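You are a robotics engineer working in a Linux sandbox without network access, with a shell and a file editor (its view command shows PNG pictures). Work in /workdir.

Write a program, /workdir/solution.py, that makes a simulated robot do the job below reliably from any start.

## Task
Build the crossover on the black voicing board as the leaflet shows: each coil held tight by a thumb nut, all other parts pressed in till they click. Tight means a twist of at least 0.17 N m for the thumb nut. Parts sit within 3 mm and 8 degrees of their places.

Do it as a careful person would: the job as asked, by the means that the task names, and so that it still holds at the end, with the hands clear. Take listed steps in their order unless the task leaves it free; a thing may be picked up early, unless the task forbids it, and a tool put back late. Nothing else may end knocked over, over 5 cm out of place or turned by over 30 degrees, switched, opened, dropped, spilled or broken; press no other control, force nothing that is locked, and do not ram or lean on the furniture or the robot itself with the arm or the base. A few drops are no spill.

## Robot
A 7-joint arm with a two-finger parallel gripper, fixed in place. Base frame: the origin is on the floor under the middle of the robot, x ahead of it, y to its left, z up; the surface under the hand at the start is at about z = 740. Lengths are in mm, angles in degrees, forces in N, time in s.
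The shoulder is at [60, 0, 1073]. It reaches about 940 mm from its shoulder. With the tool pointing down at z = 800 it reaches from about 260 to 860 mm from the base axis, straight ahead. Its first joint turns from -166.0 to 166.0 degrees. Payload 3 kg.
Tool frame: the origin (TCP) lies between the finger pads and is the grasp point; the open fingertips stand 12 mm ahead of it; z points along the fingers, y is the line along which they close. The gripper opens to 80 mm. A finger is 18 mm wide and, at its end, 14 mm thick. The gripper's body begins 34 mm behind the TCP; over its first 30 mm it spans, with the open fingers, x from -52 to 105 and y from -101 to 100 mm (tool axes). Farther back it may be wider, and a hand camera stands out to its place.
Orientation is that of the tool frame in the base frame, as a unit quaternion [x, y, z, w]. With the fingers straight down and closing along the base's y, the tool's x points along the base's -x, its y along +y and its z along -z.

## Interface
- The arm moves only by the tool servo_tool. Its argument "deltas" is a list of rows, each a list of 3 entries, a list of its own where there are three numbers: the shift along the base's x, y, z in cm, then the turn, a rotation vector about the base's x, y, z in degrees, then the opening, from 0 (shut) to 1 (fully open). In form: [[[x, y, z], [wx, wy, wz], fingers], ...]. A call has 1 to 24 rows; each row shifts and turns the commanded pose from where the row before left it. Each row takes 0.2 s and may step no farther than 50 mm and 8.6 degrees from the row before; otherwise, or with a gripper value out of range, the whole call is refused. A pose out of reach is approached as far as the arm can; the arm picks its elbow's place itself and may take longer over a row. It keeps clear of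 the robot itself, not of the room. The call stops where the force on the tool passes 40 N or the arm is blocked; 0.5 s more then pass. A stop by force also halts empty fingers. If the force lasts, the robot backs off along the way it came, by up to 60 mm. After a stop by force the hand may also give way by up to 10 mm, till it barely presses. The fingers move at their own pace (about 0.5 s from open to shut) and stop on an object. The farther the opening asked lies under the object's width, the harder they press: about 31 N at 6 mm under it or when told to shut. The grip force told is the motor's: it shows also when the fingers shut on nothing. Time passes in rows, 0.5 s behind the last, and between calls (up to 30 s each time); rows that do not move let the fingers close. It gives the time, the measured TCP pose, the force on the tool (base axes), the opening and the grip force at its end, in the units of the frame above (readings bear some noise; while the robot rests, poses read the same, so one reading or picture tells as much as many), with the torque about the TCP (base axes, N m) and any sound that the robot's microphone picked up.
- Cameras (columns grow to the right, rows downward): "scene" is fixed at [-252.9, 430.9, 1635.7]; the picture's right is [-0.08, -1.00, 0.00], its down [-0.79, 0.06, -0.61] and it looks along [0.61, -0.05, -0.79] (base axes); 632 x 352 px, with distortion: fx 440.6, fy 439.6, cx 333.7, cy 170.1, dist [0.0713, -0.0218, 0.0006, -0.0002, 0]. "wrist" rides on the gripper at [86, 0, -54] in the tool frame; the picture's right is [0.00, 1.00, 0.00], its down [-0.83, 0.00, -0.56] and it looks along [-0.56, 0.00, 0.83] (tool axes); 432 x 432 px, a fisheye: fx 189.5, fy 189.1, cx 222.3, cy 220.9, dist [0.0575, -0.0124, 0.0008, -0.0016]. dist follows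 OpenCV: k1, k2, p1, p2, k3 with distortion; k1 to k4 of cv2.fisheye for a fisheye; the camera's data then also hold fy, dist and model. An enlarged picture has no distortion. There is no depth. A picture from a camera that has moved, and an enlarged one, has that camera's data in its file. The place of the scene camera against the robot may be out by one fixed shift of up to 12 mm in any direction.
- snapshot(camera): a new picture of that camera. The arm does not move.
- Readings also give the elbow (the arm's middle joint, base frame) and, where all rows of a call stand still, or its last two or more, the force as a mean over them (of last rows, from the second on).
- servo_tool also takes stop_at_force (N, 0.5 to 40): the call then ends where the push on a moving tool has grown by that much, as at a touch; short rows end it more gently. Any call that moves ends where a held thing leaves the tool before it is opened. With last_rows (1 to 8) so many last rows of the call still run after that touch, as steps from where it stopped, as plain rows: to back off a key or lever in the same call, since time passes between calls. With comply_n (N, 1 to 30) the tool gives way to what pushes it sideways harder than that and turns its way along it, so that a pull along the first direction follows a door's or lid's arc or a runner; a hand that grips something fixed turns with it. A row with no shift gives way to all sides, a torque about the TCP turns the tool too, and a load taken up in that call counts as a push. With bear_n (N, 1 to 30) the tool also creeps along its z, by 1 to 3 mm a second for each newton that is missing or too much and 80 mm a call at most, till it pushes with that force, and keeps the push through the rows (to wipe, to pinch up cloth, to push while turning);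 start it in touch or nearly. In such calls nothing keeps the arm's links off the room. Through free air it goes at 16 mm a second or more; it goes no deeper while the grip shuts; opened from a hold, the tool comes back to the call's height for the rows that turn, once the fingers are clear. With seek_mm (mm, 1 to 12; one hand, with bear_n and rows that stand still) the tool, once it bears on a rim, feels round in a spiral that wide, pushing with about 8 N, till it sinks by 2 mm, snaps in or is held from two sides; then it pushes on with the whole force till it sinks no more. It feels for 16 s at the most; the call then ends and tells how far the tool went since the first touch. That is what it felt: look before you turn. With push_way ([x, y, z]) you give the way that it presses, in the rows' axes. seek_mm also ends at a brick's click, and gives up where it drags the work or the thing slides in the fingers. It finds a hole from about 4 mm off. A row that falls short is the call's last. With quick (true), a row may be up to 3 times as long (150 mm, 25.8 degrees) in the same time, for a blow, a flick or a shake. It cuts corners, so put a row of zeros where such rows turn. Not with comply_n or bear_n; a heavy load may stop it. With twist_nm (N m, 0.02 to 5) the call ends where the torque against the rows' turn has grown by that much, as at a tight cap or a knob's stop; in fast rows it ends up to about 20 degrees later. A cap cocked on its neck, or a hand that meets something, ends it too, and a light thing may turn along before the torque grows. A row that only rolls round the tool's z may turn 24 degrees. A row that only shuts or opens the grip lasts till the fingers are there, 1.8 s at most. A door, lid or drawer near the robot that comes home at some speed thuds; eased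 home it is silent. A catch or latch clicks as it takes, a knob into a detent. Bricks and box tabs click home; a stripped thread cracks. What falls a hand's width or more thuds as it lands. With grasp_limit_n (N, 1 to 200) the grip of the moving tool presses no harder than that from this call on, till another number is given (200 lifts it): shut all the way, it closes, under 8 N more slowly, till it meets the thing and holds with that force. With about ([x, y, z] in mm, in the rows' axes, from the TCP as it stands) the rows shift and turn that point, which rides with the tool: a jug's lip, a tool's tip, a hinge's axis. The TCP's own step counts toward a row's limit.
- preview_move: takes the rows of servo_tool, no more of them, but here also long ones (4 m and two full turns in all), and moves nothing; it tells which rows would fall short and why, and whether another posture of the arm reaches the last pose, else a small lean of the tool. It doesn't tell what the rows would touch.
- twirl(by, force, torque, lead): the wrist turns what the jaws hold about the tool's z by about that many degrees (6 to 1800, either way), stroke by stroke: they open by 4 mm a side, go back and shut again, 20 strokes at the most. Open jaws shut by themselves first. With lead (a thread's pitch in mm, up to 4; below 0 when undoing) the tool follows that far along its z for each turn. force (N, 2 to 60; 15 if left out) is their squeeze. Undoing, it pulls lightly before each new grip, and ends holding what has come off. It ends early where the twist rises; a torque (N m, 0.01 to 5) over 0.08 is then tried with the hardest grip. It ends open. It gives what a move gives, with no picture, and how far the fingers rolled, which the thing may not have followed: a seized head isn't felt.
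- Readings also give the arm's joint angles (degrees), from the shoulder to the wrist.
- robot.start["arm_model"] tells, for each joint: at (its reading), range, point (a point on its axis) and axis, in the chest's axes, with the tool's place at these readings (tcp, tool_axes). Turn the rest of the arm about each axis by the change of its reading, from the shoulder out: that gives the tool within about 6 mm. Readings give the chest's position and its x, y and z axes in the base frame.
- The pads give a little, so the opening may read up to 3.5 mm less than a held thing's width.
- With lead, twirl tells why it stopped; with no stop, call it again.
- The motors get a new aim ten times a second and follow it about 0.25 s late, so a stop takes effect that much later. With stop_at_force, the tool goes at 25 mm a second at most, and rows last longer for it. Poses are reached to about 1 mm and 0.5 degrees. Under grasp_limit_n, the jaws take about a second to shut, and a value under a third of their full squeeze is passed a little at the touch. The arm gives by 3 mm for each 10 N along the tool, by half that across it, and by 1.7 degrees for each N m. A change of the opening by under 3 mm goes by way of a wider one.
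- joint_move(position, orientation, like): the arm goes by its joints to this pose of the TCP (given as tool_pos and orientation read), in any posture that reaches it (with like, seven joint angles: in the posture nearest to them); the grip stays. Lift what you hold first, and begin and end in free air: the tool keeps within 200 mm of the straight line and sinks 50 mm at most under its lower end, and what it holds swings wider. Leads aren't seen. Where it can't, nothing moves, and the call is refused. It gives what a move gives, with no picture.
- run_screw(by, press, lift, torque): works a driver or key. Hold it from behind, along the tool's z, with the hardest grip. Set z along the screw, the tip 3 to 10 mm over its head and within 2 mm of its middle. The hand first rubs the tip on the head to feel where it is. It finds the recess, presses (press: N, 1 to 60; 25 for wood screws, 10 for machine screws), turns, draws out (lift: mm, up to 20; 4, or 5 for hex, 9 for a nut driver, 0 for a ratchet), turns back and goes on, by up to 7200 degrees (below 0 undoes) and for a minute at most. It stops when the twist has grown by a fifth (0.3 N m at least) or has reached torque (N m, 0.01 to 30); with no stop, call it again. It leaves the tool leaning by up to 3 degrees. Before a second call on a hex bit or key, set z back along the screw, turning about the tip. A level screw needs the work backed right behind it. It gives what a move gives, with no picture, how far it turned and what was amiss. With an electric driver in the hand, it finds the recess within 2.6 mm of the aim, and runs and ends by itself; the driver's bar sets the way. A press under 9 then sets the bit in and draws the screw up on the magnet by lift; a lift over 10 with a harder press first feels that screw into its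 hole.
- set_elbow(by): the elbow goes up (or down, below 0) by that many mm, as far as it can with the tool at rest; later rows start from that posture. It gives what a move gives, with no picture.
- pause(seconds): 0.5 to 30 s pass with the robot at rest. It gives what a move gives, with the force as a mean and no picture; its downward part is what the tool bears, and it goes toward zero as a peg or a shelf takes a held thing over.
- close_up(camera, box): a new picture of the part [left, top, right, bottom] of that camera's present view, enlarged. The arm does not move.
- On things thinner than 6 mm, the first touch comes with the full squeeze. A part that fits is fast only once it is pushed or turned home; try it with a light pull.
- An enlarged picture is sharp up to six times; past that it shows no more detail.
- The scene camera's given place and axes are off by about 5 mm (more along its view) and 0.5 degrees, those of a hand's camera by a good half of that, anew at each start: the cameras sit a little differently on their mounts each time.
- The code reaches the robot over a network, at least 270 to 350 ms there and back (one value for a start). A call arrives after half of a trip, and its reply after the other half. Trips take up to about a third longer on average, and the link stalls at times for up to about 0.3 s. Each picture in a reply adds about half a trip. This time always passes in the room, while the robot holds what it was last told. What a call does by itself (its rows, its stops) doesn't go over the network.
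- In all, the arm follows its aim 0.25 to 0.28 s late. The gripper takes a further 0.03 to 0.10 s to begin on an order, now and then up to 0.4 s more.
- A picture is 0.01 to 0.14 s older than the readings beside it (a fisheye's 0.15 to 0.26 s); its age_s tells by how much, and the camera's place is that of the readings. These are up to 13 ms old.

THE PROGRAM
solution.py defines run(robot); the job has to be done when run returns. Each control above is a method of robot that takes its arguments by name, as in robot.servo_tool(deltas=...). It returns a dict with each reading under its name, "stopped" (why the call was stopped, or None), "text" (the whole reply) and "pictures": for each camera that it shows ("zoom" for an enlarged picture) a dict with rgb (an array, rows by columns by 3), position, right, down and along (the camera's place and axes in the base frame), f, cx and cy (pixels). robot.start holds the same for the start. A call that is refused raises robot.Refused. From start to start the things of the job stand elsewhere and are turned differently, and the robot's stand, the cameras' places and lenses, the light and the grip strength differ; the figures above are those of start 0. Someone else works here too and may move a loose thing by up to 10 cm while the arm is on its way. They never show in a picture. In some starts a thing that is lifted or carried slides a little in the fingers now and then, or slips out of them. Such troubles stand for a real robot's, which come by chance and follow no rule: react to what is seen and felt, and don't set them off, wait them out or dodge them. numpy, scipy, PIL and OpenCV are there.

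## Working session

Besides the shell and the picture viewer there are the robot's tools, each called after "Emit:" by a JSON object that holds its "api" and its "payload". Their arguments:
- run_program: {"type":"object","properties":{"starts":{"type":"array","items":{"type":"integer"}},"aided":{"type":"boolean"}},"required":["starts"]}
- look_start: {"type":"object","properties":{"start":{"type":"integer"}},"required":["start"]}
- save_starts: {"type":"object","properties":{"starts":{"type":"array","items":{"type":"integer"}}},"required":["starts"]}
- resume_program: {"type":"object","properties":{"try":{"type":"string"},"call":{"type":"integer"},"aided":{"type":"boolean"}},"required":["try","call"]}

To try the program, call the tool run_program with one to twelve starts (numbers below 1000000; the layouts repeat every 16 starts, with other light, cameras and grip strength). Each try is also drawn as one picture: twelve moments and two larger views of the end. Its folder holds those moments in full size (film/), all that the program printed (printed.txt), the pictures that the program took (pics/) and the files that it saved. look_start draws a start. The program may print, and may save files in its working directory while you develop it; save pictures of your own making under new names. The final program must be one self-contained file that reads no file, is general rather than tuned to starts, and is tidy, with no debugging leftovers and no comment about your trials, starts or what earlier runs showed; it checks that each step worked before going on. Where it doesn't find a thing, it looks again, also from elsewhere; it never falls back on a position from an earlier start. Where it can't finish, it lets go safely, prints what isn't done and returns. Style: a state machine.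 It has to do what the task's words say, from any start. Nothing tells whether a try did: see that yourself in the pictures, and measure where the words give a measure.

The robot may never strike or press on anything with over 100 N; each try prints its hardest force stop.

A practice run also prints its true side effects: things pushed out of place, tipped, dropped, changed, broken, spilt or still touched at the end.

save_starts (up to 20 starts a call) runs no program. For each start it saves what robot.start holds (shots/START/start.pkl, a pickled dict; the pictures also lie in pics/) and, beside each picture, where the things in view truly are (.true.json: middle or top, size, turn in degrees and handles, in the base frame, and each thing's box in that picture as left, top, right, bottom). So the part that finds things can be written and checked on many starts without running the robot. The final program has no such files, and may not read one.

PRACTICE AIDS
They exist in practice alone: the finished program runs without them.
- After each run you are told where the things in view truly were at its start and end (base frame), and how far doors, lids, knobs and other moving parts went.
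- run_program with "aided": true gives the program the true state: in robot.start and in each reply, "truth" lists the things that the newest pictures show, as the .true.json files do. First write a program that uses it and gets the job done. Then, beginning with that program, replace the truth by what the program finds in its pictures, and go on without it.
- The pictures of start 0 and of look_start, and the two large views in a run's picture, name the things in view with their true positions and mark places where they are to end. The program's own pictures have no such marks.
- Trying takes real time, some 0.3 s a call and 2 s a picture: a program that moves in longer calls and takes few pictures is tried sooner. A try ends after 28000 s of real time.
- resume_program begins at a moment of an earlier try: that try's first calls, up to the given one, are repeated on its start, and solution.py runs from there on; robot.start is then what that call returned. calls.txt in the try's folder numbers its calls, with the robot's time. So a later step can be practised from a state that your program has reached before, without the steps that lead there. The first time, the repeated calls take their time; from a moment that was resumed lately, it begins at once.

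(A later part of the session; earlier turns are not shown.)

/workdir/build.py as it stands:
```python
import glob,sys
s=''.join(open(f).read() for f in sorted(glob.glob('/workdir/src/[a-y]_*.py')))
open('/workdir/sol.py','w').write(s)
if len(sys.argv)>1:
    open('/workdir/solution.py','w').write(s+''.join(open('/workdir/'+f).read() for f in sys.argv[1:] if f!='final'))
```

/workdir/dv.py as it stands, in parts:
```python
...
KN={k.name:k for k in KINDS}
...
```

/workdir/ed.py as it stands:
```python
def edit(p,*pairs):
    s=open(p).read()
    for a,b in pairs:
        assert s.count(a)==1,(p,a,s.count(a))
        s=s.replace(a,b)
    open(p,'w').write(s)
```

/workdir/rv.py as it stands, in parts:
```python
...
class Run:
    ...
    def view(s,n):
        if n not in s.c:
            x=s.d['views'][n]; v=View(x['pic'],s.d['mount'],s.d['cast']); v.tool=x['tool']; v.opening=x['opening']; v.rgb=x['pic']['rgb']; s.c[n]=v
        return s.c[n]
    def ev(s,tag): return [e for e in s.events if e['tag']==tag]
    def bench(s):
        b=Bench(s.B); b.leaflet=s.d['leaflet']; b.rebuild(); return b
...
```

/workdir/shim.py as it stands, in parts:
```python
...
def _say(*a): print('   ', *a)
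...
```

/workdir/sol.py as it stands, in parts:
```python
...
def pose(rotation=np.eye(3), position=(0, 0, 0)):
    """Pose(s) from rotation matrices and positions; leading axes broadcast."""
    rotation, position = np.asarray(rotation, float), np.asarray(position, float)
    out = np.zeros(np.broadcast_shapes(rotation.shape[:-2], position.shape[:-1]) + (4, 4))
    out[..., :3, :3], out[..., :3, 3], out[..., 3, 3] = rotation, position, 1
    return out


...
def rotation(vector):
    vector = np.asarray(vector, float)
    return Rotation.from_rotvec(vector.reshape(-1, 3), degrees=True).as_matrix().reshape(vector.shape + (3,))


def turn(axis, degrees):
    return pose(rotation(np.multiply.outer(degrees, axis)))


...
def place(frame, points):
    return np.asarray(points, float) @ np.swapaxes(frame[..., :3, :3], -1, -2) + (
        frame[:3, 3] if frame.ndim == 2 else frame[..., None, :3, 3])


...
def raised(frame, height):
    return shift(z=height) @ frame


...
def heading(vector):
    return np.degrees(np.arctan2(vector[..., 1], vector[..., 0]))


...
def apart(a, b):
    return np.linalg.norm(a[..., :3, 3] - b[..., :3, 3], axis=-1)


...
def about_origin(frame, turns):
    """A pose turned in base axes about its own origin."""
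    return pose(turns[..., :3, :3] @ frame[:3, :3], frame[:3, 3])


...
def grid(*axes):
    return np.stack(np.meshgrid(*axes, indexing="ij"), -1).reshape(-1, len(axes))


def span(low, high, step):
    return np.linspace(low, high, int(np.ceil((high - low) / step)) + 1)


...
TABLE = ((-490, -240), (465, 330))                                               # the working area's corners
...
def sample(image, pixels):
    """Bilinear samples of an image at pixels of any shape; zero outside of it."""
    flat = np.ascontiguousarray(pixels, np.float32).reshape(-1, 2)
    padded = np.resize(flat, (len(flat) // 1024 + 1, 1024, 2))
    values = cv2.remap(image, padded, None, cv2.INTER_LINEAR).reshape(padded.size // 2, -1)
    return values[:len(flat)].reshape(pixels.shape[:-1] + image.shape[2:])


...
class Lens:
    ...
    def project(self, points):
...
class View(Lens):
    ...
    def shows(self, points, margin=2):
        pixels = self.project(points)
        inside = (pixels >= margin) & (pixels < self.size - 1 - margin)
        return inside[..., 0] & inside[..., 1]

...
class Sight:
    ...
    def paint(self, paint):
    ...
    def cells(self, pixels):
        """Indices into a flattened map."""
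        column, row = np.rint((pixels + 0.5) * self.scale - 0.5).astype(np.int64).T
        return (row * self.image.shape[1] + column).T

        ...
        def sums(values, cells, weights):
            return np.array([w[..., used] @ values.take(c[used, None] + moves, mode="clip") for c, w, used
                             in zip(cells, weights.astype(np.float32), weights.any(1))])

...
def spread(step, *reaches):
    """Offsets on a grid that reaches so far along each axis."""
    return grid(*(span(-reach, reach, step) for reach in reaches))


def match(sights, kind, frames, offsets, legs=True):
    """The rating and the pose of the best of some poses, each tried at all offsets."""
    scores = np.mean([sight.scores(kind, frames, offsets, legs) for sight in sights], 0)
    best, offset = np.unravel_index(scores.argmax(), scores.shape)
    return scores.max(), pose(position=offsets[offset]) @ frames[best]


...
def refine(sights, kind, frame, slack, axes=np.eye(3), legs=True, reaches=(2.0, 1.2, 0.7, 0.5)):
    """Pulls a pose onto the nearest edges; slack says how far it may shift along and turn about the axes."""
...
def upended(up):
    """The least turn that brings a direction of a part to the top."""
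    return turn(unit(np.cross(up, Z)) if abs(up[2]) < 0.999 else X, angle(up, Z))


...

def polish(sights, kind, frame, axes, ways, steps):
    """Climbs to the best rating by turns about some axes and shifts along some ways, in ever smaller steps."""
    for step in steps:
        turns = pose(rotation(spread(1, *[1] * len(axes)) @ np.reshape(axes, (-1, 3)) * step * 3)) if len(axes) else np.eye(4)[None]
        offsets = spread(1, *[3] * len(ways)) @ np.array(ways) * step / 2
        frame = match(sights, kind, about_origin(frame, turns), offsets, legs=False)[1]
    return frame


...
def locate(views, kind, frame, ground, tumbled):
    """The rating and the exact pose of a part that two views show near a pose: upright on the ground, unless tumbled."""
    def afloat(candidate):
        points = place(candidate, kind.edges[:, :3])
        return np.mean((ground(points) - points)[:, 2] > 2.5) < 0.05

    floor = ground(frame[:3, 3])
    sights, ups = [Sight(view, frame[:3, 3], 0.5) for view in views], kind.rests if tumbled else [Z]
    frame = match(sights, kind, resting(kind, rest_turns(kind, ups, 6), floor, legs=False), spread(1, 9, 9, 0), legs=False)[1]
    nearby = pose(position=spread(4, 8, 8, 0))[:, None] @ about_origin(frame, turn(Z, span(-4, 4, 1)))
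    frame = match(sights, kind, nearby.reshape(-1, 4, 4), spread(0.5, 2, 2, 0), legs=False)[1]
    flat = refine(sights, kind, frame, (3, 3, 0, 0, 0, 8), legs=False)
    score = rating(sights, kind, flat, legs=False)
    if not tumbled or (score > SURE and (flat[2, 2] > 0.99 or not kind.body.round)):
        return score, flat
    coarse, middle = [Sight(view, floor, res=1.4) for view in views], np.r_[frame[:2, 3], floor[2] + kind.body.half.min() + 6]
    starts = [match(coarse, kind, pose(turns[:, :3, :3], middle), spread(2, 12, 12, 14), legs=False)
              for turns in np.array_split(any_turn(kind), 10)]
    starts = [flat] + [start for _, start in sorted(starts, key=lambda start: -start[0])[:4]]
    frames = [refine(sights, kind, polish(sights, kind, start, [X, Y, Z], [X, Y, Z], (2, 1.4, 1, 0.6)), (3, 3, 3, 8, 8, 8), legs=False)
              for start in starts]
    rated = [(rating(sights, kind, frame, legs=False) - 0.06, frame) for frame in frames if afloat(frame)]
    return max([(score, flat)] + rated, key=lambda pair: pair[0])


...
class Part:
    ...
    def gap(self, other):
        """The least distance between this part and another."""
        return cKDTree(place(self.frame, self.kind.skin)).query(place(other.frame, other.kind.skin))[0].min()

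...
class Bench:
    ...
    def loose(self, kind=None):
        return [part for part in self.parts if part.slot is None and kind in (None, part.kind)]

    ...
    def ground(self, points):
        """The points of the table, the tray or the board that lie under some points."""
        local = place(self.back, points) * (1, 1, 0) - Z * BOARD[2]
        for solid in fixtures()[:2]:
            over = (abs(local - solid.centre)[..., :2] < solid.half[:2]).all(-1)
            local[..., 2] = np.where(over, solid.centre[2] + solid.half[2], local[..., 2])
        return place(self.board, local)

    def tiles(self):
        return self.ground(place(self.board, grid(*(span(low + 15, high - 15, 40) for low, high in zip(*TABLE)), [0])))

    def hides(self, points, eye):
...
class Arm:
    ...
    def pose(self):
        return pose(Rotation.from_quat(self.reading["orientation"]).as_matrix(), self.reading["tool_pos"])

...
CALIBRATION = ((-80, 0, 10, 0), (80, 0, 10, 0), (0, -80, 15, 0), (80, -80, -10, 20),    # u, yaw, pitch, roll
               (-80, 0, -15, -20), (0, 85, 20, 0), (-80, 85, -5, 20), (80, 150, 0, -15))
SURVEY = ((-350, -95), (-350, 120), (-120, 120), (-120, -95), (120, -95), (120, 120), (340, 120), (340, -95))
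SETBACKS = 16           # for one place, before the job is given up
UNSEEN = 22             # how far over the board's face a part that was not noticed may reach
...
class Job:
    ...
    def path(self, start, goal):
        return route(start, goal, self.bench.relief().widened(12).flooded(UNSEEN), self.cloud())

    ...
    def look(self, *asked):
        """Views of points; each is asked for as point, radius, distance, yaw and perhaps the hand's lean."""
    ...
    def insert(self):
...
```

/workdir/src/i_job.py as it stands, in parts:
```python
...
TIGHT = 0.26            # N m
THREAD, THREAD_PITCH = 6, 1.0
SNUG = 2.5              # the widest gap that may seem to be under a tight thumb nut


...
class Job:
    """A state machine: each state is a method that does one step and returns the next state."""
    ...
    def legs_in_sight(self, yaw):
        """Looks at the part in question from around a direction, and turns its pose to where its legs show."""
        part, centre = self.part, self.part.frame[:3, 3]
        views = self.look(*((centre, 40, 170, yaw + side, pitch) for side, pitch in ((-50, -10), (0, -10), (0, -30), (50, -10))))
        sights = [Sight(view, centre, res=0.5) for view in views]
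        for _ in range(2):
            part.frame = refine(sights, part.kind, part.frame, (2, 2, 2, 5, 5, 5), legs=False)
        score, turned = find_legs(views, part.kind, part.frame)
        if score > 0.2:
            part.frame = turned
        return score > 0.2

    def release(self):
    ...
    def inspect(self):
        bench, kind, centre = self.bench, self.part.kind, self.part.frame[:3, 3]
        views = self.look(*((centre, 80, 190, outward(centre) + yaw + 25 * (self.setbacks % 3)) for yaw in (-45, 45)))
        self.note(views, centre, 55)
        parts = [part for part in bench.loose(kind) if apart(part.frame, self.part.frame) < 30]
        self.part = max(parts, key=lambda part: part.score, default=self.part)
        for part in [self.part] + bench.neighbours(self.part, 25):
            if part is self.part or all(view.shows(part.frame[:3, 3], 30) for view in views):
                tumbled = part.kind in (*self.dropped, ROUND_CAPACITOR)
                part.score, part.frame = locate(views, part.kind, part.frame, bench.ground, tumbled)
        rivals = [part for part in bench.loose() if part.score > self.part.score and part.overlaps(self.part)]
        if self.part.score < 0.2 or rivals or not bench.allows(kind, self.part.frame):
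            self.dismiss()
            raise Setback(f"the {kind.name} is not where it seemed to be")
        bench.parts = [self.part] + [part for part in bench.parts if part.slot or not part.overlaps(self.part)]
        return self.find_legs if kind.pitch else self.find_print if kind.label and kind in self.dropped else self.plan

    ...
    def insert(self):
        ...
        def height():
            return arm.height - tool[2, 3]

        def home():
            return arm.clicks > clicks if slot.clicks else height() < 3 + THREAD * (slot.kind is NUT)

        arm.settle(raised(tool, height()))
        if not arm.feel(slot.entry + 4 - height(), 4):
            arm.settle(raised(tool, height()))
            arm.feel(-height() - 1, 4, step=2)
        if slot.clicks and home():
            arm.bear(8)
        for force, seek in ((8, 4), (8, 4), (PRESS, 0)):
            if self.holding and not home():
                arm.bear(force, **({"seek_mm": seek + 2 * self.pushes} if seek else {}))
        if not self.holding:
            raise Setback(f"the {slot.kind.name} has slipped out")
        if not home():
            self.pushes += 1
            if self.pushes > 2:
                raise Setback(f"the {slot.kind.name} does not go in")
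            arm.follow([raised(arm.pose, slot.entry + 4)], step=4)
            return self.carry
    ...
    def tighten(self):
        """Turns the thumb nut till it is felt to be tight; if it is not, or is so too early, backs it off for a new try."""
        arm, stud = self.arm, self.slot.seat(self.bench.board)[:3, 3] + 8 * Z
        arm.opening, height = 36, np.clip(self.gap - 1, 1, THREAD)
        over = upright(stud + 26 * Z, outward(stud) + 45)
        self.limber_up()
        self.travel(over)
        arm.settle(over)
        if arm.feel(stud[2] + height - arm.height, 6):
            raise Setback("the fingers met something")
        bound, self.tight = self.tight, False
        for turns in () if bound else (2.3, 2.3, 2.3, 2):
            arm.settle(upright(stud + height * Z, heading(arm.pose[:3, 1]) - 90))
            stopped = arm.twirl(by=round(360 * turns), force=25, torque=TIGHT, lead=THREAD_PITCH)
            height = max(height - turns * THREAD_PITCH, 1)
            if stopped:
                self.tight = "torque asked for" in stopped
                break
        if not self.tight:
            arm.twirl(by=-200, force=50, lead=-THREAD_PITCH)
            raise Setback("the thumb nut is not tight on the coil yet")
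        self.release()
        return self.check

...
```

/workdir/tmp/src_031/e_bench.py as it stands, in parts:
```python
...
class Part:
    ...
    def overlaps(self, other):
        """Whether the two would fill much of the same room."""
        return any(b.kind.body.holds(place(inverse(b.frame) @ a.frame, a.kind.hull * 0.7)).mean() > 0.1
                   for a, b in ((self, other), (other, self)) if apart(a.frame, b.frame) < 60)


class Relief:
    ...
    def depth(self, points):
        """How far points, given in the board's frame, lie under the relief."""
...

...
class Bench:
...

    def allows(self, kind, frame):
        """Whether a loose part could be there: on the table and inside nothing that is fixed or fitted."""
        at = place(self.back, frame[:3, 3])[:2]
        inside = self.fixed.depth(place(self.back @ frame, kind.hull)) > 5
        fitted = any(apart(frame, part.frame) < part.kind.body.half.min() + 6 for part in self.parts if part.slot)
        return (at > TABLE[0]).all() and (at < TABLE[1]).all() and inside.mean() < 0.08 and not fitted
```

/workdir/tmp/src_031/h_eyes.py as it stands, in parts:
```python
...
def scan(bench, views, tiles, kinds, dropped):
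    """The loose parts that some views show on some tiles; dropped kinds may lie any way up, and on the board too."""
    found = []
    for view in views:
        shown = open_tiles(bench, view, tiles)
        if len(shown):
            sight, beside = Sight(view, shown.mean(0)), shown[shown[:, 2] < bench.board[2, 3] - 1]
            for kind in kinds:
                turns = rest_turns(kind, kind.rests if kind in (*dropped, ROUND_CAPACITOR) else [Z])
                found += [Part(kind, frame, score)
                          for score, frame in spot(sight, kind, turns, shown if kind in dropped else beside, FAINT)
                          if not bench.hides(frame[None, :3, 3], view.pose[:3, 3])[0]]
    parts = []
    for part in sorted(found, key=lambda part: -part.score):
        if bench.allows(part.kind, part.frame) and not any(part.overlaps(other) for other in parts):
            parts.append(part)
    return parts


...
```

```bash
cd /workdir && python3 - <<'E'
from ed import edit
edit('src/i_job.py',
 ('''        if score > 0.2:
            part.frame = turned
        return score > 0.2
''','''        if score > 0.22:
            part.frame = turned
        return score > 0.22
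'''),
 ('''            if self.holding and not home():
''','''            strayed = apart(arm.pose, raised(tool, height())) > 5.5 + 2 * self.pushes
            if self.holding and not home() and not strayed:
'''))
edit('src/e_bench.py',
 ('''    def allows(self, kind, frame):
        """Whether a loose part could be there: on the table and inside nothing that is fixed or fitted."""
        at = place(self.back, frame[:3, 3])[:2]
        inside = self.fixed.depth(place(self.back @ frame, kind.hull)) > 5
        fitted = any(apart(frame, part.frame) < part.kind.body.half.min() + 6 for part in self.parts if part.slot)
''','''    def allows(self, part):
        """Whether a loose part could be there: on the table and inside nothing that is fixed or fitted."""
        at = place(self.back, part.frame[:3, 3])[:2]
        inside = self.fixed.depth(place(self.back @ part.frame, part.kind.hull)) > 5
        fitted = any(apart(part.frame, other.frame) < other.kind.body.half.min() + 6 or part.overlaps(other)
                     for other in self.parts if other.slot)
'''))
edit('src/h_eyes.py',('bench.allows(part.kind, part.frame)','bench.allows(part)'))
edit('src/i_job.py',('bench.allows(kind, self.part.frame)','bench.allows(self.part)'))
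E
cat > p_nut.py <<'E'


def PRE(job):
    first = [s for s in job.todo if s.name == 'L3' or s.name[0] == 'C']
    job.todo = first + [s for s in job.todo if s not in first]
    choose, check, once = Job.choose, Job.check, []
    def my_choose(self): return self.finish if len(self.todo) <= 10 else choose(self)
    def my_check(self):
        r = check(self)
        if self.tight and not once: once.append(1); _say('FORCED BOUND'); return self.tighten
        return r
    my_choose.__name__, my_check.__name__ = 'choose', 'check'; Job.choose, Job.check = my_choose, my_check
E
python3 build.py shim.py p_nut.py; grep -n "allows" src/*.py | cut -c1-120
```

```text
src/e_bench.py:113:    def allows(self, part):
src/h_eyes.py:64:        if bench.allows(part) and not any(part.overlaps(other) for other in parts):
src/i_job.py:226:        if self.part.score < 0.2 or rivals or not bench.allows(self.part):
```

Emit:
{"api": "run_program", "payload": {"starts": [45,47,53], "aided": true}}

```text
start 45: the program ran to its end; ended at 1263 s after 488 calls; force stops 0; side effects: none; picture: runs/033_start45/film.png
truly, at the start (base frame, mm): cream coil middle [806.0, -263.0, 753.0], turned 68.0 degrees; orange coil middle [643.0, -469.0, 751.0], turned -135.0 degrees; grey coil middle [700.0, -155.0, 749.0], turned 35.0 degrees; white resistor middle [552.0, -110.0, 746.0], turned -125.0 degrees; green resistor middle [267.0, -327.0, 746.0], turned -3.0 degrees; white resistor middle [231.0, -440.0, 746.0], turned -74.0 degrees; terminal block middle [510.0, -605.0, 752.0], turned -117.0 degrees; terminal block middle [377.0, -722.0, 752.0], turned 5.0 degrees; terminal block middle [225.0, -804.0, 752.0], turned -92.0 degrees; thumb nut middle [671.0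, -335.0, 747.0], turned -174.0 degrees; thumb nut middle [419.0, -230.0, 747.0], turned -11.0 degrees; thumb nut middle [498.0, -172.0, 747.0], turned -98.0 degrees; red capacitor middle [334.0, -656.0, 767.0], turned -135.0 degrees; blue capacitor middle [284.0, -706.0, 764.0], turned -135.0 degrees; yellow capacitor middle [248.0, -667.0, 762.0], turned -135.0 degrees; round capacitor middle [239.0, -595.0, 768.0], turned -23.0 degrees
truly, at the end (base frame, mm): cream coil middle [806.0, -263.0, 753.0], turned 68.0 degrees; orange coil middle [643.0, -469.0, 751.0], turned -135.0 degrees; grey coil middle [464.0, -506.0, 767.0], turned 18.0 degrees; green resistor middle [267.0, -327.0, 746.0], turned -3.0 degrees; white resistor middle [231.0, -440.0, 746.0], turned -74.0 degrees; terminal block middle [510.0, -605.0, 752.0], turned -117.0 degrees; terminal block middle [377.0, -722.0, 752.0], turned 5.0 degrees; terminal block middle [225.0, -804.0, 752.0], turned -92.0 degrees; thumb nut middle [671.0, -335.0, 747.0], turned -174.0 degrees; thumb nut middle [419.0, -230.0, 747.0], turned -11.0 degrees; thumb nut middle [463.0, -506.0, 784.0], turned 72.0 degrees; red capacitor middle [502.0, -374.0, 779.0], turned -135.0 degrees; blue capacitor middle [454.0, -421.0, 776.0], turned 45.0 degrees; yellow capacitor middle [413.0, -463.0, 774.0], turned -135.0 degrees; round capacitor middle [367.0, -520.0, 782.0], turned -135.0 degrees; round capacitor middle [410.0, -561.0, 783.0], turned 45.0 degrees
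left 10 cpu 51 min 22 MB 275 elbow,j3 [1105.7, 71.9]

start 47: the program ran to its end; ended at 1168 s after 472 calls; force stops 0; side effects: none; picture: runs/033_start47/film.png
truly, at the start (base frame, mm): cream coil middle [704.0, 474.0, 753.0], turned -111.0 degrees; orange coil middle [685.0, 356.0, 751.0], turned 25.0 degrees; grey coil middle [584.0, 467.0, 749.0], turned 168.0 degrees; white resistor middle [382.0, -32.0, 746.0], turned 84.0 degrees; green resistor middle [409.0, -148.0, 746.0], turned -153.0 degrees; white resistor middle [384.0, 152.0, 746.0], turned -151.0 degrees; terminal block middle [402.0, 86.0, 752.0], turned -104.0 degrees; terminal block middle [365.0, 247.0, 752.0], turned -110.0 degrees; terminal block middle [562.0, -211.0, 752.0], turned -142.0 degrees; thumb nut middle [474.0, 523.0, 747.0], turned -130.0 degrees; thumb nut middle [458.0, 391.0, 747.0], turned 12.0 degrees; thumb nut middle [335.0, 525.0, 747.0], turned -91.0 degrees; red capacitor middle [600.0, -78.0, 767.0], turned -90.0 degrees; blue capacitor middle [600.0, -148.0, 764.0], turned -90.0 degrees; yellow capacitor middle [547.0, -146.0, 762.0], turned -90.0 degrees; round capacitor middle [505.0, -195.0, 754.0], turned 0.0 degrees
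truly, at the end (base frame, mm): cream coil middle [704.0, 474.0, 753.0], turned -111.0 degrees; orange coil middle [685.0, 356.0, 751.0], turned 25.0 degrees; grey coil middle [585.0, 119.0, 767.0], turned 48.0 degrees; white resistor middle [382.0, -32.0, 746.0], turned 84.0 degrees; green resistor middle [409.0, -148.0, 746.0], turned -153.0 degrees; white resistor middle [384.0, 152.0, 746.0], turned -151.0 degrees; terminal block middle [402.0, 86.0, 752.0], turned -104.0 degrees; terminal block middle [365.0, 247.0, 752.0], turned -110.0 degrees; terminal block middle [562.0, -211.0, 752.0], turned -142.0 degrees; thumb nut middle [474.0, 523.0, 747.0], turned -130.0 degrees; thumb nut middle [585.0, 120.0, 784.0], turned 47.0 degrees; thumb nut middle [335.0, 525.0, 747.0], turned -91.0 degrees; red capacitor middle [519.0, 240.0, 779.0], turned -90.0 degrees; blue capacitor middle [519.0, 173.0, 776.0], turned -90.0 degrees; yellow capacitor middle [519.0, 115.0, 774.0], turned -90.0 degrees; round capacitor middle [527.0, 43.0, 782.0], turned -90.0 degrees
left 10 cpu 53 min 19 MB 281 elbow,j3 [1194.4, 123.9]

start 53: the program ran to its end; ended at 758 s after 288 calls; force stops 0; side effects: none; picture: runs/033_start53/film.png
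truly, at the start (base frame, mm): cream coil middle [733.0, 493.0, 753.0], turned 167.0 degrees; orange coil middle [706.0, 346.0, 751.0], turned -74.0 degrees; grey coil middle [588.0, 465.0, 749.0], turned 10.0 degrees; white resistor middle [517.0, 551.0, 746.0], turned 23.0 degrees; green resistor middle [376.0, 266.0, 746.0], turned -85.0 degrees; white resistor middle [423.0, 92.0, 746.0], turned 88.0 degrees; terminal block middle [381.0, 117.0, 752.0], turned -29.0 degrees; terminal block middle [453.0, -69.0, 752.0], turned -96.0 degrees; terminal block middle [547.0, -261.0, 752.0], turned -171.0 degrees; thumb nut middle [624.0, 330.0, 747.0], turned -165.0 degrees; thumb nut middle [493.0, 360.0, 747.0], turned -96.0 degrees; thumb nut middle [398.0, 348.0, 747.0], turned 174.0 degrees; red capacitor middle [650.0, -128.0, 767.0], turned -90.0 degrees; blue capacitor middle [650.0, -198.0, 764.0], turned -90.0 degrees; yellow capacitor middle [597.0, -196.0, 762.0], turned -90.0 degrees; round capacitor middle [582.0, -157.0, 768.0], turned 139.0 degrees
truly, at the end (base frame, mm): cream coil middle [733.0, 493.0, 753.0], turned 167.0 degrees; orange coil middle [706.0, 346.0, 751.0], turned -74.0 degrees; grey coil middle [635.0, 69.0, 767.0], turned -113.0 degrees; white resistor middle [517.0, 551.0, 746.0], turned 23.0 degrees; green resistor middle [376.0, 266.0, 746.0], turned -85.0 degrees; white resistor middle [423.0, 92.0, 746.0], turned 88.0 degrees; terminal block middle [381.0, 117.0, 752.0], turned -29.0 degrees; terminal block middle [453.0, -69.0, 752.0], turned -96.0 degrees; terminal block middle [547.0, -261.0, 752.0], turned -171.0 degrees; thumb nut middle [624.0, 330.0, 747.0], turned -165.0 degrees; thumb nut middle [493.0,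 360.0, 747.0], turned -96.0 degrees; thumb nut middle [635.0, 70.0, 784.0], turned 145.0 degrees; red capacitor middle [569.0, 190.0, 779.0], turned -90.0 degrees; blue capacitor middle [569.0, 123.0, 776.0], turned -90.0 degrees; yellow capacitor middle [569.0, 65.0, 774.0], turned -90.0 degrees; round capacitor middle [636.0, -7.0, 782.0], turned -90.0 degrees
left 10 cpu 28 min 13 MB 254 elbow,j3 [1196.0, 52.6]
```

```bash
cd /workdir && for s in 45 47 53; do echo "== $s"; grep "twirl\|FORCED" runs/033_start$s/log.txt | sed 's/\[[^]]*\]  *TRUE/TRUE/' | cut -c1-110;  awk '/in place/{last=$1} !/^ |^>|in place|not done/{print "  after",last,$0}' runs/033_start$s/log.txt | uniq -c | cut -c1-130; done; echo; sed -n '/L3: the thumb/,$p' runs/033_start45/log.txt | grep "legs \|hand \|way \|in place\|^[a-z_]*:" | cut -c1-125;  echo; sed -n '/C3: the yel/,$p' runs/033_start47/log.txt | grep "legs \|hand \|way \|in place\|^[a-z_]*:" | grep -v "^>" | cut -c1-125
```

```text
== 45
      twirl 828 828.0 TRUE [ 0.2 -0.1  4.4] yaw 125 tilt 0 
      twirl 828 828.0 TRUE [ 0.2 -0.1  1.4] yaw 18 tilt 0 
      twirl 828 684.0 TRUE [ 0.2 -0.1  0.4] yaw -157 tilt 0 the twist at the wrist rose to the torque asked fo
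    FORCED BOUND
      twirl -200 -200.0 TRUE [ 0.2 -0.1  0.4] yaw 43 tilt 0 
      twirl 828 742.0 TRUE [ 0.2 -0.1  0.4] yaw -153 tilt 0 the twist at the wrist rose to the torque asked fo
      1   after L3: tighten: the thumb nut is not tight on the coil yet
      1   after C3: carry: stopped in row 7: the held thing left the tool; the commanded pose is now the measured one
== 47
      twirl 828 828.0 TRUE [-0.1 -0.3  4.5] yaw 54 tilt 0 
      twirl 828 828.0 TRUE [-0.1 -0.3  1.5] yaw -54 tilt 0 
      twirl 828 525.0 TRUE [-0.1 -0.3  0.5] yaw 136 tilt 0 the twist at the wrist rose to the torque asked for
    FORCED BOUND
      twirl -200 -200.0 TRUE [-0.1 -0.3  0.5] yaw -27 tilt 0 
      twirl 828 243.0 TRUE [-0.1 -0.3  0.5] yaw 137 tilt 0 the twist at the wrist rose to the torque asked for
      1   after L3: tighten: the thumb nut is not tight on the coil yet
      1   after C1: carry: stopped in row 12: the held thing left the tool; the commanded pose is now the measured one
      1   after C1: set_down: stopped in row 16: the held thing left the tool; the commanded pose is now the measured one
== 53
      twirl 828 828.0 TRUE [-0.3  0.5  4.6] yaw 151 tilt 0 
      twirl 828 828.0 TRUE [-0.3  0.5  1.6] yaw 45 tilt 0 
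      twirl 828 516.0 TRUE [-0.3  0.5  0.6] yaw -124 tilt 0 the twist at the wrist rose to the torque asked fo
    FORCED BOUND
      twirl -200 -200.0 TRUE [-0.3  0.5  0.6] yaw 55 tilt 0 
      twirl 828 218.0 TRUE [-0.3  0.5  0.6] yaw -125 tilt 0 the twist at the wrist rose to the torque asked fo
      1   after L3: tighten: the thumb nut is not tight on the coil yet

L3: the thumb nut is in place
> find_legs t=581 j3=-8
    way fit 42.0 [-0. -0.  2.] [ 711.  -67. -300.   23.    0.   -0.] [ 579.  -40. -289.   -5.    0.   -0.] 1s
    hand 34 0.75 [0. 0. 0.] [0. 0. 0.] TRUE [0.2 0.2 0.2] yaw 180 tilt 1 | expected 
C1: the red capacitor is in place
> find_legs t=638 j3=-10
    way fit 16.0 [-0. -0.  2.] [ 741.  -72. -303.  -62.    0.   -0.] [ 577.  -47. -292.   92.    0.   -0.] 1s
    hand 38 0.69 [0. 0. 0.] [0. 0. 0.] TRUE [0.  0.2 0.2] yaw 180 tilt 0 | expected 
C2: the blue capacitor is in place
> find_legs t=704 j3=-11
    way fit 13.0 [-0. -0.  4.] [ 693.  -74. -304.  119.    0.   -0.] [ 582.  -53. -293.   98.    0.   -0.] 0s
    hand 42 0.65 [0. 0. 0.] [0. 0. 0.] TRUE [ 0.1 -0.4  1.1] yaw 180 tilt 1 | expected 
C3: the yellow capacitor is in place
> find_legs t=756 j3=-12
    legs 0.38 [265.2   5.9   9.3] yaw 68 tilt 89 x [ 0.3  -0.72  0.63] TRUE [  4.4 -43.1   1.2] yaw 44 tilt 90
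    way aside [ 246.  -160.    -5.6] yaw 36 tilt 90 25.0 [8. 0. 6.] [ 657.  -71. -300.   93.   -1.   -0.] [ 507.  -77. -315. 
> find_legs t=852 j3=15
    legs 0.48 [263.3 -37.3   9.4] yaw -68 tilt 92 x [-0.92  0.4   0.05] TRUE [-0.1  0.2  0.9] yaw -180 tilt 90
    way fit 25.0 [ 4. -0. 14.] [ 608.  -72. -301.  139.  -36.  -41.] [ 657.  -58. -275.   10.    7.  -37.] 0s
carry: stopped in row 7: the held thing left the tool; the commanded pose is now the measured one
> find_legs t=987 j3=-6
    legs 0.37 [ 246.3 -160.4   -5.5] yaw 37 tilt 89 x [-0.1  -0.7   0.71] TRUE [-52.7 143.1  -0. ] yaw -51 tilt 90
    way fit 25.0 [-4. -0.  2.] [ 504.  -78. -317. -111.   48.  -18.] [ 666.  -58. -289.  148.   20.   32.] 0s
    hand 72 0.52 [0. 0. 0.] [-0. -0. -0.] TRUE [ 67.1 -78.1 -51.7] yaw -14 tilt 90 | expected 
C4: the round capacitor is in place
> find_legs t=1113 j3=-8
    legs 0.49 [190.9 -17.9  -6. ] yaw -45 tilt 92 x [-0.06 -0.    1.  ] TRUE [-0.2  0.1  0.3] yaw 31 tilt 90
    way aside [ 246.  -160.    -5.6] yaw -42 tilt 90 45.0 [ 8.   3.5 12. ] [ 608.  -65. -309.   96.    3.   -1.] [ 509.  -77.
> find_legs t=1199 j3=-4
    legs 0.58 [ 248.2 -162.3   -5.6] yaw -46 tilt 92 x [-0.31  0.    0.95] TRUE [ 0.3 -0.6  0.9] yaw 6 tilt 90
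    way fit 25.0 [-12.   0.  14.] [ 487.  -78. -313.   -7.   -3.  -24.] [ 608.  -60. -272.  -57.   57.   37.] 0s
    hand 87 0.63 [-6.16  0.    2.56] [ 0. -0.  0.] TRUE [0.7 0.7 6.3] yaw -0 tilt 2 | expected TRUE [ 0.7  0.7 -0.4] yaw -0 t
C5: the round capacitor is in place

C3: the yellow capacitor is in place
    way fit 25.0 [-0. -0.  2.] [ 439.  -10. -298.   70.    0.   -0.] [ 529.    5. -287.   55.    0.   -0.] 1s
    hand 84 0.50 [0. 0. 0.] [0. 0. 0.] TRUE [237.4 -81.4 -49.9] yaw 90 tilt 95 | expected 
C4: the round capacitor is in place
    legs 0.16 [363.7 -19.6  -5.2] yaw -91 tilt 92 x [-0.99  0.02 -0.1 ] TRUE [-0.2 -0.9  1.6] yaw -179 tilt 95
    legs 0.37 [363.7 -19.9  -4.4] yaw -90 tilt 94 x [-1.    0.01 -0.05] TRUE [-0.2 -0.5  0.7] yaw -180 tilt 95
    way fit 25.0 [ 8. -0. 16.] [ 495.  -26. -316.  -64.   44.   21.] [ 475.    5. -272.  172.    6.   45.] 0s
    hand 96 0.11 [0. 0. 0.] [ 0. -0. -0.] TRUE [ 0.   1.  -0.4] yaw 172 tilt 1 | expected 
C5: the round capacitor is in place
```

```bash
cd /workdir && python3 - <<'E'
from ed import edit
edit('src/i_job.py',
 ('for turns in () if bound else (2.3, 2.3, 2.3, 2):','for turns, squeeze in () if bound else TWIRLS:'),
 ('force=25, torque=TIGHT','force=squeeze, torque=TIGHT'),
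 ('''THREAD, THREAD_PITCH = 6, 1.0
''','''THREAD, THREAD_PITCH = 6, 1.0
TWIRLS = ((2.3, 25), (2.3, 25), (2.3, 25), (2, 40))      # turns, and the fingers' squeeze in N
'''))
E
python3 build.py final && python3 -m py_compile solution.py && wc -l solution.py && awk '{ if (length($0)>130) n++ } END {print n" lines >130"}' solution.py; grep -n -i "open(\|pickle\|truth\|trial\|debug\|start [0-9]\|\.save\|imwrite\|print(" solution.py | cut -c1-150
python3 - <<'E'
import ast,re,collections
s=open('/workdir/solution.py').read(); t=ast.parse(s)
names=collections.Counter(re.findall(r'[A-Za-z_]\w*',s))
defs=[n.name for n in ast.walk(t) if isinstance(n,(ast.FunctionDef,ast.ClassDef))]
defs+=[x.id for n in t.body if isinstance(n,ast.Assign) for tg in n.targets for x in ast.walk(tg) if isinstance(x,ast.Name)]
defs+=[a.asname or a.name for n in t.body if isinstance(n,(ast.Import,ast.ImportFrom)) for a in n.names]
print('unused',[d for d in defs if names[d]<2 and not d.startswith('__')])
for f in ast.walk(t):
    if isinstance(f,ast.FunctionDef):
        st={n.id for n in ast.walk(f) if isinstance(n,ast.Name) and isinstance(n.ctx,ast.Store)}|{a.arg for a in f.args.args}
        ld={n.id for n in ast.walk(f) if isinstance(n,ast.Name) and isinstance(n.ctx,ast.Load)}
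        u=st-ld-{'_','self'}
        if u: print(f.name,u)
E
sed -n '/    def tighten/,/    def press/p;/    def recover/,$p' solution.py
```

```text
1842 solution.py
8 lines >130
1403:                print(f"{state.__name__}: {trouble}")
1590:    def find_print(self):
1596:        def shows_print(frame):
1785:        print(f"{self.slot.name}: the {self.slot.kind.name} is in place")
1838:            print(f"not done: the {slot.kind.name} at {slot.name}")
unused []
    def tighten(self):
        """Turns the thumb nut till it is felt to be tight; if it is not, or is so too early, backs it off for a new try."""
        arm, stud = self.arm, self.slot.seat(self.bench.board)[:3, 3] + 8 * Z
        arm.opening, height = 36, np.clip(self.gap - 1, 1, THREAD)
        over = upright(stud + 26 * Z, outward(stud) + 45)
        self.limber_up()
        self.travel(over)
        arm.settle(over)
        if arm.feel(stud[2] + height - arm.height, 6):
            raise Setback("the fingers met something")
        bound, self.tight = self.tight, False
        for turns, squeeze in () if bound else TWIRLS:
            arm.settle(upright(stud + height * Z, heading(arm.pose[:3, 1]) - 90))
            stopped = arm.twirl(by=round(360 * turns), force=squeeze, torque=TIGHT, lead=THREAD_PITCH)
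            height = max(height - turns * THREAD_PITCH, 1)
            if stopped:
                self.tight = "torque asked for" in stopped
                break
        if not self.tight:
            arm.twirl(by=-200, force=50, lead=-THREAD_PITCH)
            raise Setback("the thumb nut is not tight on the coil yet")
        self.release()
        return self.check

    def press(self):
    def recover(self):
        """Frees the hand, then goes to see what the trouble has left."""
        arm, part, lost = self.arm, self.part, self.grip is not None
        if not self.surveyed:
            return self.locate_board
        if lost or self.setbacks > 2:
            self.astray = part.kind if part else self.todo[0].kind if self.todo else None
        self.dropped |= {self.astray} - {None}
        if self.holding:
            arm.feel(15, 15)
            self.way.goal = part.frame
            return self.set_down
        self.release()
        if part and part.slot:
            return self.check
        return self.survey if lost or not part else self.look_around

    def finish(self):
        arm = self.arm
        with suppress(Setback, self.robot.Refused):
            if self.holding:
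                arm.feel(TABLE_HEIGHT - arm.height, 3)
                self.release()
            if self.surveyed:
                self.withdraw()
        for slot in self.todo:
            print(f"not done: the {slot.kind.name} at {slot.name}")


def run(robot):
    Job(robot).run()
```

```bash
cd /workdir && awk 'length($0)>128 {print FILENAME":"FNR": "$0}' src/*.py; grep -o "  # .*" solution.py | cut -c1-100 | tr '\n' '|'
```

```text
src/d_match.py:88:             share = (sums(self.paint(paint), self.cells(self.view.project(points)), weights) + 0.3) / (weights.sum(2, keepdims=True) + 0.5)
src/d_match.py:147:         turns += [turn(Z, yaw) @ upended(up) for yaw in ([0] if level and kind.body.round else range(0, 180 if level else 360, step))]
src/d_match.py:168:         turns = pose(rotation(spread(1, *[1] * len(axes)) @ np.reshape(axes, (-1, 3)) * step * 3)) if len(axes) else np.eye(4)[None]
src/d_match.py:202:     frames = [refine(sights, kind, polish(sights, kind, start, [X, Y, Z], [X, Y, Z], (2, 1.4, 1, 0.6)), (3, 3, 3, 8, 8, 8), legs=False)
src/e_bench.py:88:         return sorted((other for other in self.loose() if other is not part and other.certain and part.gap(other) < gap), key=part.gap)
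src/g_plan.py:126:         points = self.bench.ground(place(self.bench.board, grid(*(span(low + 60, high - 60, 10) for low, high in zip(*TABLE)), [0])))
src/h_eyes.py:38:         cast = np.median(np.vstack([sample(view.image, view.project(points[view.shows(points)])) for view in views]), 0) * (0, 1, 1)
src/i_job.py:138:         views = self.look(*((centre, 40, 170, yaw + side, pitch) for side, pitch in ((-50, -10), (0, -10), (0, -30), (50, -10))))
src/i_job.py:175:         views = self.look(*((place(board, (u, 25, 0)), 125, 240, heading(board[:3, 1]) + yaw, *lean) for u, yaw, *lean in CALIBRATION))
  # the directions that may point up when it lies still|  # between its two legs, if it has any|  # what the fingers meet, if not the whole body|  # if nothing else tells its top|  # u, v, radius|  # u, v, length, width, pitch|  # the working area's corners|  # a finger pad's half width, and where it begins and ends along the tool's z|  # ratings of a match|  # parts heard to click in, less those heard to come loose|  # poses that the arm did not get to|  # from lying flat it gets onto its end only by way of its top|  # the fingers cannot lean far on it, so the hand needs more room|  # the tool's direction in which the hand camera sees past the fingers|  # u, yaw, pitch, roll|  # for one place, before the job is given up|  # how far over the board's face a part that was not noticed may reach|  # N|  # N m|  # turns, and the fingers' squeeze in N|  # the widest gap that may seem to be under a tight thumb nut|  # the part being dealt with, and how|  # the tool's pose in the frame of the part that it holds|  # the kind of part that is being searched for|  # the kinds of parts that may have tumbled anywhere|  # matches that turned out to be no parts|  # ---- moving and looking|  #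 ---- states: getting to know the bench|  # ---- states: taking a part|  # ---- states: fitting it|  # ---- states: trouble, and the end|
```

```bash
cd /workdir && cp sol.py tmp/sol_before.py && python3 - <<'E'
from ed import edit
edit('src/d_match.py',
 ('''            share = (sums(self.paint(paint), self.cells(self.view.project(points)), weights) + 0.3) / (weights.sum(2, keepdims=True) + 0.5)
''','''            covered = sums(self.paint(paint), self.cells(self.view.project(points)), weights)
            share = (covered + 0.3) / (weights.sum(2, keepdims=True) + 0.5)
'''),
 ('''        turns += [turn(Z, yaw) @ upended(up) for yaw in ([0] if level and kind.body.round else range(0, 180 if level else 360, step))]
''','''        yaws = [0] if level and kind.body.round else range(0, 180 if level else 360, step)
        turns += [turn(Z, yaw) @ upended(up) for yaw in yaws]
'''),
 ('''def polish(sights, kind, frame, axes, ways, steps):
    """Climbs to the best rating by turns about some axes and shifts along some ways, in ever smaller steps."""
    for step in steps:
        turns = pose(rotation(spread(1, *[1] * len(axes)) @ np.reshape(axes, (-1, 3)) * step * 3)) if len(axes) else np.eye(4)[None]
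        offsets = spread(1, *[3] * len(ways)) @ np.array(ways) * step / 2
        frame = match(sights, kind, about_origin(frame, turns), offsets, legs=False)[1]
    return frame
''','''def polish(sights, kind, frame):
    """Climbs to the best rating by turns and shifts to all sides, in ever smaller steps."""
    for step in (2, 1.4, 1, 0.6):
        turns, offsets = pose(rotation(spread(1, 1, 1, 1) * step * 3)), spread(1, 3, 3, 3) * step / 2
        frame = match(sights, kind, about_origin(frame, turns), offsets, legs=False)[1]
    return refine(sights, kind, frame, (3, 3, 3, 8, 8, 8), legs=False)
'''),
 ('''    frames = [refine(sights, kind, polish(sights, kind, start, [X, Y, Z], [X, Y, Z], (2, 1.4, 1, 0.6)), (3, 3, 3, 8, 8, 8), legs=False)
              for start in starts]
''','''    frames = [polish(sights, kind, start) for start in starts]
'''),
 ('def afloat(','def above_ground('),('if afloat(frame)','if above_ground(frame)'))
edit('src/e_bench.py',
 ('''        return sorted((other for other in self.loose() if other is not part and other.certain and part.gap(other) < gap), key=part.gap)
''','''        others = [other for other in self.loose() if other is not part and other.certain]
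        return sorted((other for other in others if part.gap(other) < gap), key=part.gap)
'''),
 ('''    def tiles(self):
        return self.ground(place(self.board, grid(*(span(low + 15, high - 15, 40) for low, high in zip(*TABLE)), [0])))
''','''    def tiles(self, size=40, border=15):
        """Points of the ground all over the working area."""
        return self.ground(place(self.board, grid(*(span(low + border, high - border, size) for low, high in zip(*TABLE)), [0])))
'''))
edit('src/g_plan.py',
 ('self.bench.ground(place(self.bench.board, grid(*(span(low + 60, high - 60, 10) for low, high in zip(*TABLE)), [0])))','self.bench.tiles(size=10, border=60)'))
edit('src/h_eyes.py',
 ('''        cast = np.median(np.vstack([sample(view.image, view.project(points[view.shows(points)])) for view in views]), 0) * (0, 1, 1)
''','''        colours = np.vstack([sample(view.image, view.project(points[view.shows(points)])) for view in views])
        cast = np.median(colours, 0) * (0, 1, 1)
'''))
edit('src/i_job.py',
 ('for side, pitch in ((-50, -10), (0, -10), (0, -30), (50, -10))))','for side, pitch in LEG_VIEWS))'),
 ('SETBACKS = 16 ','LEG_VIEWS = ((-50, -10), (0, -10), (0, -30), (50, -10))                                 # yaw, pitch\nSETBACKS = 16 '),
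 ('''        views = self.look(*((place(board, (u, 25, 0)), 125, 240, heading(board[:3, 1]) + yaw, *lean) for u, yaw, *lean in CALIBRATION))
''','''        views = self.look(*((place(board, (u, 25, 0)), 125, 240, heading(board[:3, 1]) + yaw, *lean)
                            for u, yaw, *lean in CALIBRATION))
'''))
E
python3 build.py final && python3 - <<'E'
import sys; sys.path.insert(0,'tmp')
from rv import *
import sol_before as old
for s in (51,54,47):
    r=Run(f'032_start{s}'); b=r.bench()
    for e in r.ev('locate')[:2]:
        k=KN[e['kind']]; vs=[r.view(n) for n in e['views']]
        a=locate(vs,k,e['start'],b.ground,True); c=old.locate(vs,k,e['start'],b.ground,True); print(k.name,round(a[0],3),round(c[0],3),apart(a[1],c[1]).round(3))
E
python3 t_job.py 2 10; md5sum solution.py; cp solution.py tmp/final_034.py
```

```text
round capacitor 0.507 0.507 0.0
red capacitor 0.54 0.54 0.0
round capacitor 0.479 0.479 0.0
red capacitor 0.535 0.535 0.0
round capacitor 0.626 0.626 0.0
round capacitor 0.327 0.327 0.0
2 C5:a! 8s 219
10 HIGH:s C4:a 13s 219
ca0023e123c7ac13374f4200f921386b  solution.py
```

```bash
cd /workdir && md5sum solution.py tmp/final_034.py && wc -l solution.py && ls runs | tail -15
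```

```text
ca0023e123c7ac13374f4200f921386b  solution.py
ca0023e123c7ac13374f4200f921386b  tmp/final_034.py
1847 solution.py
032_start42
032_start44
032_start45
032_start46
032_start47
032_start48
032_start49
032_start50
032_start51
032_start52
032_start53
032_start54
033_start45
033_start47
033_start53
```

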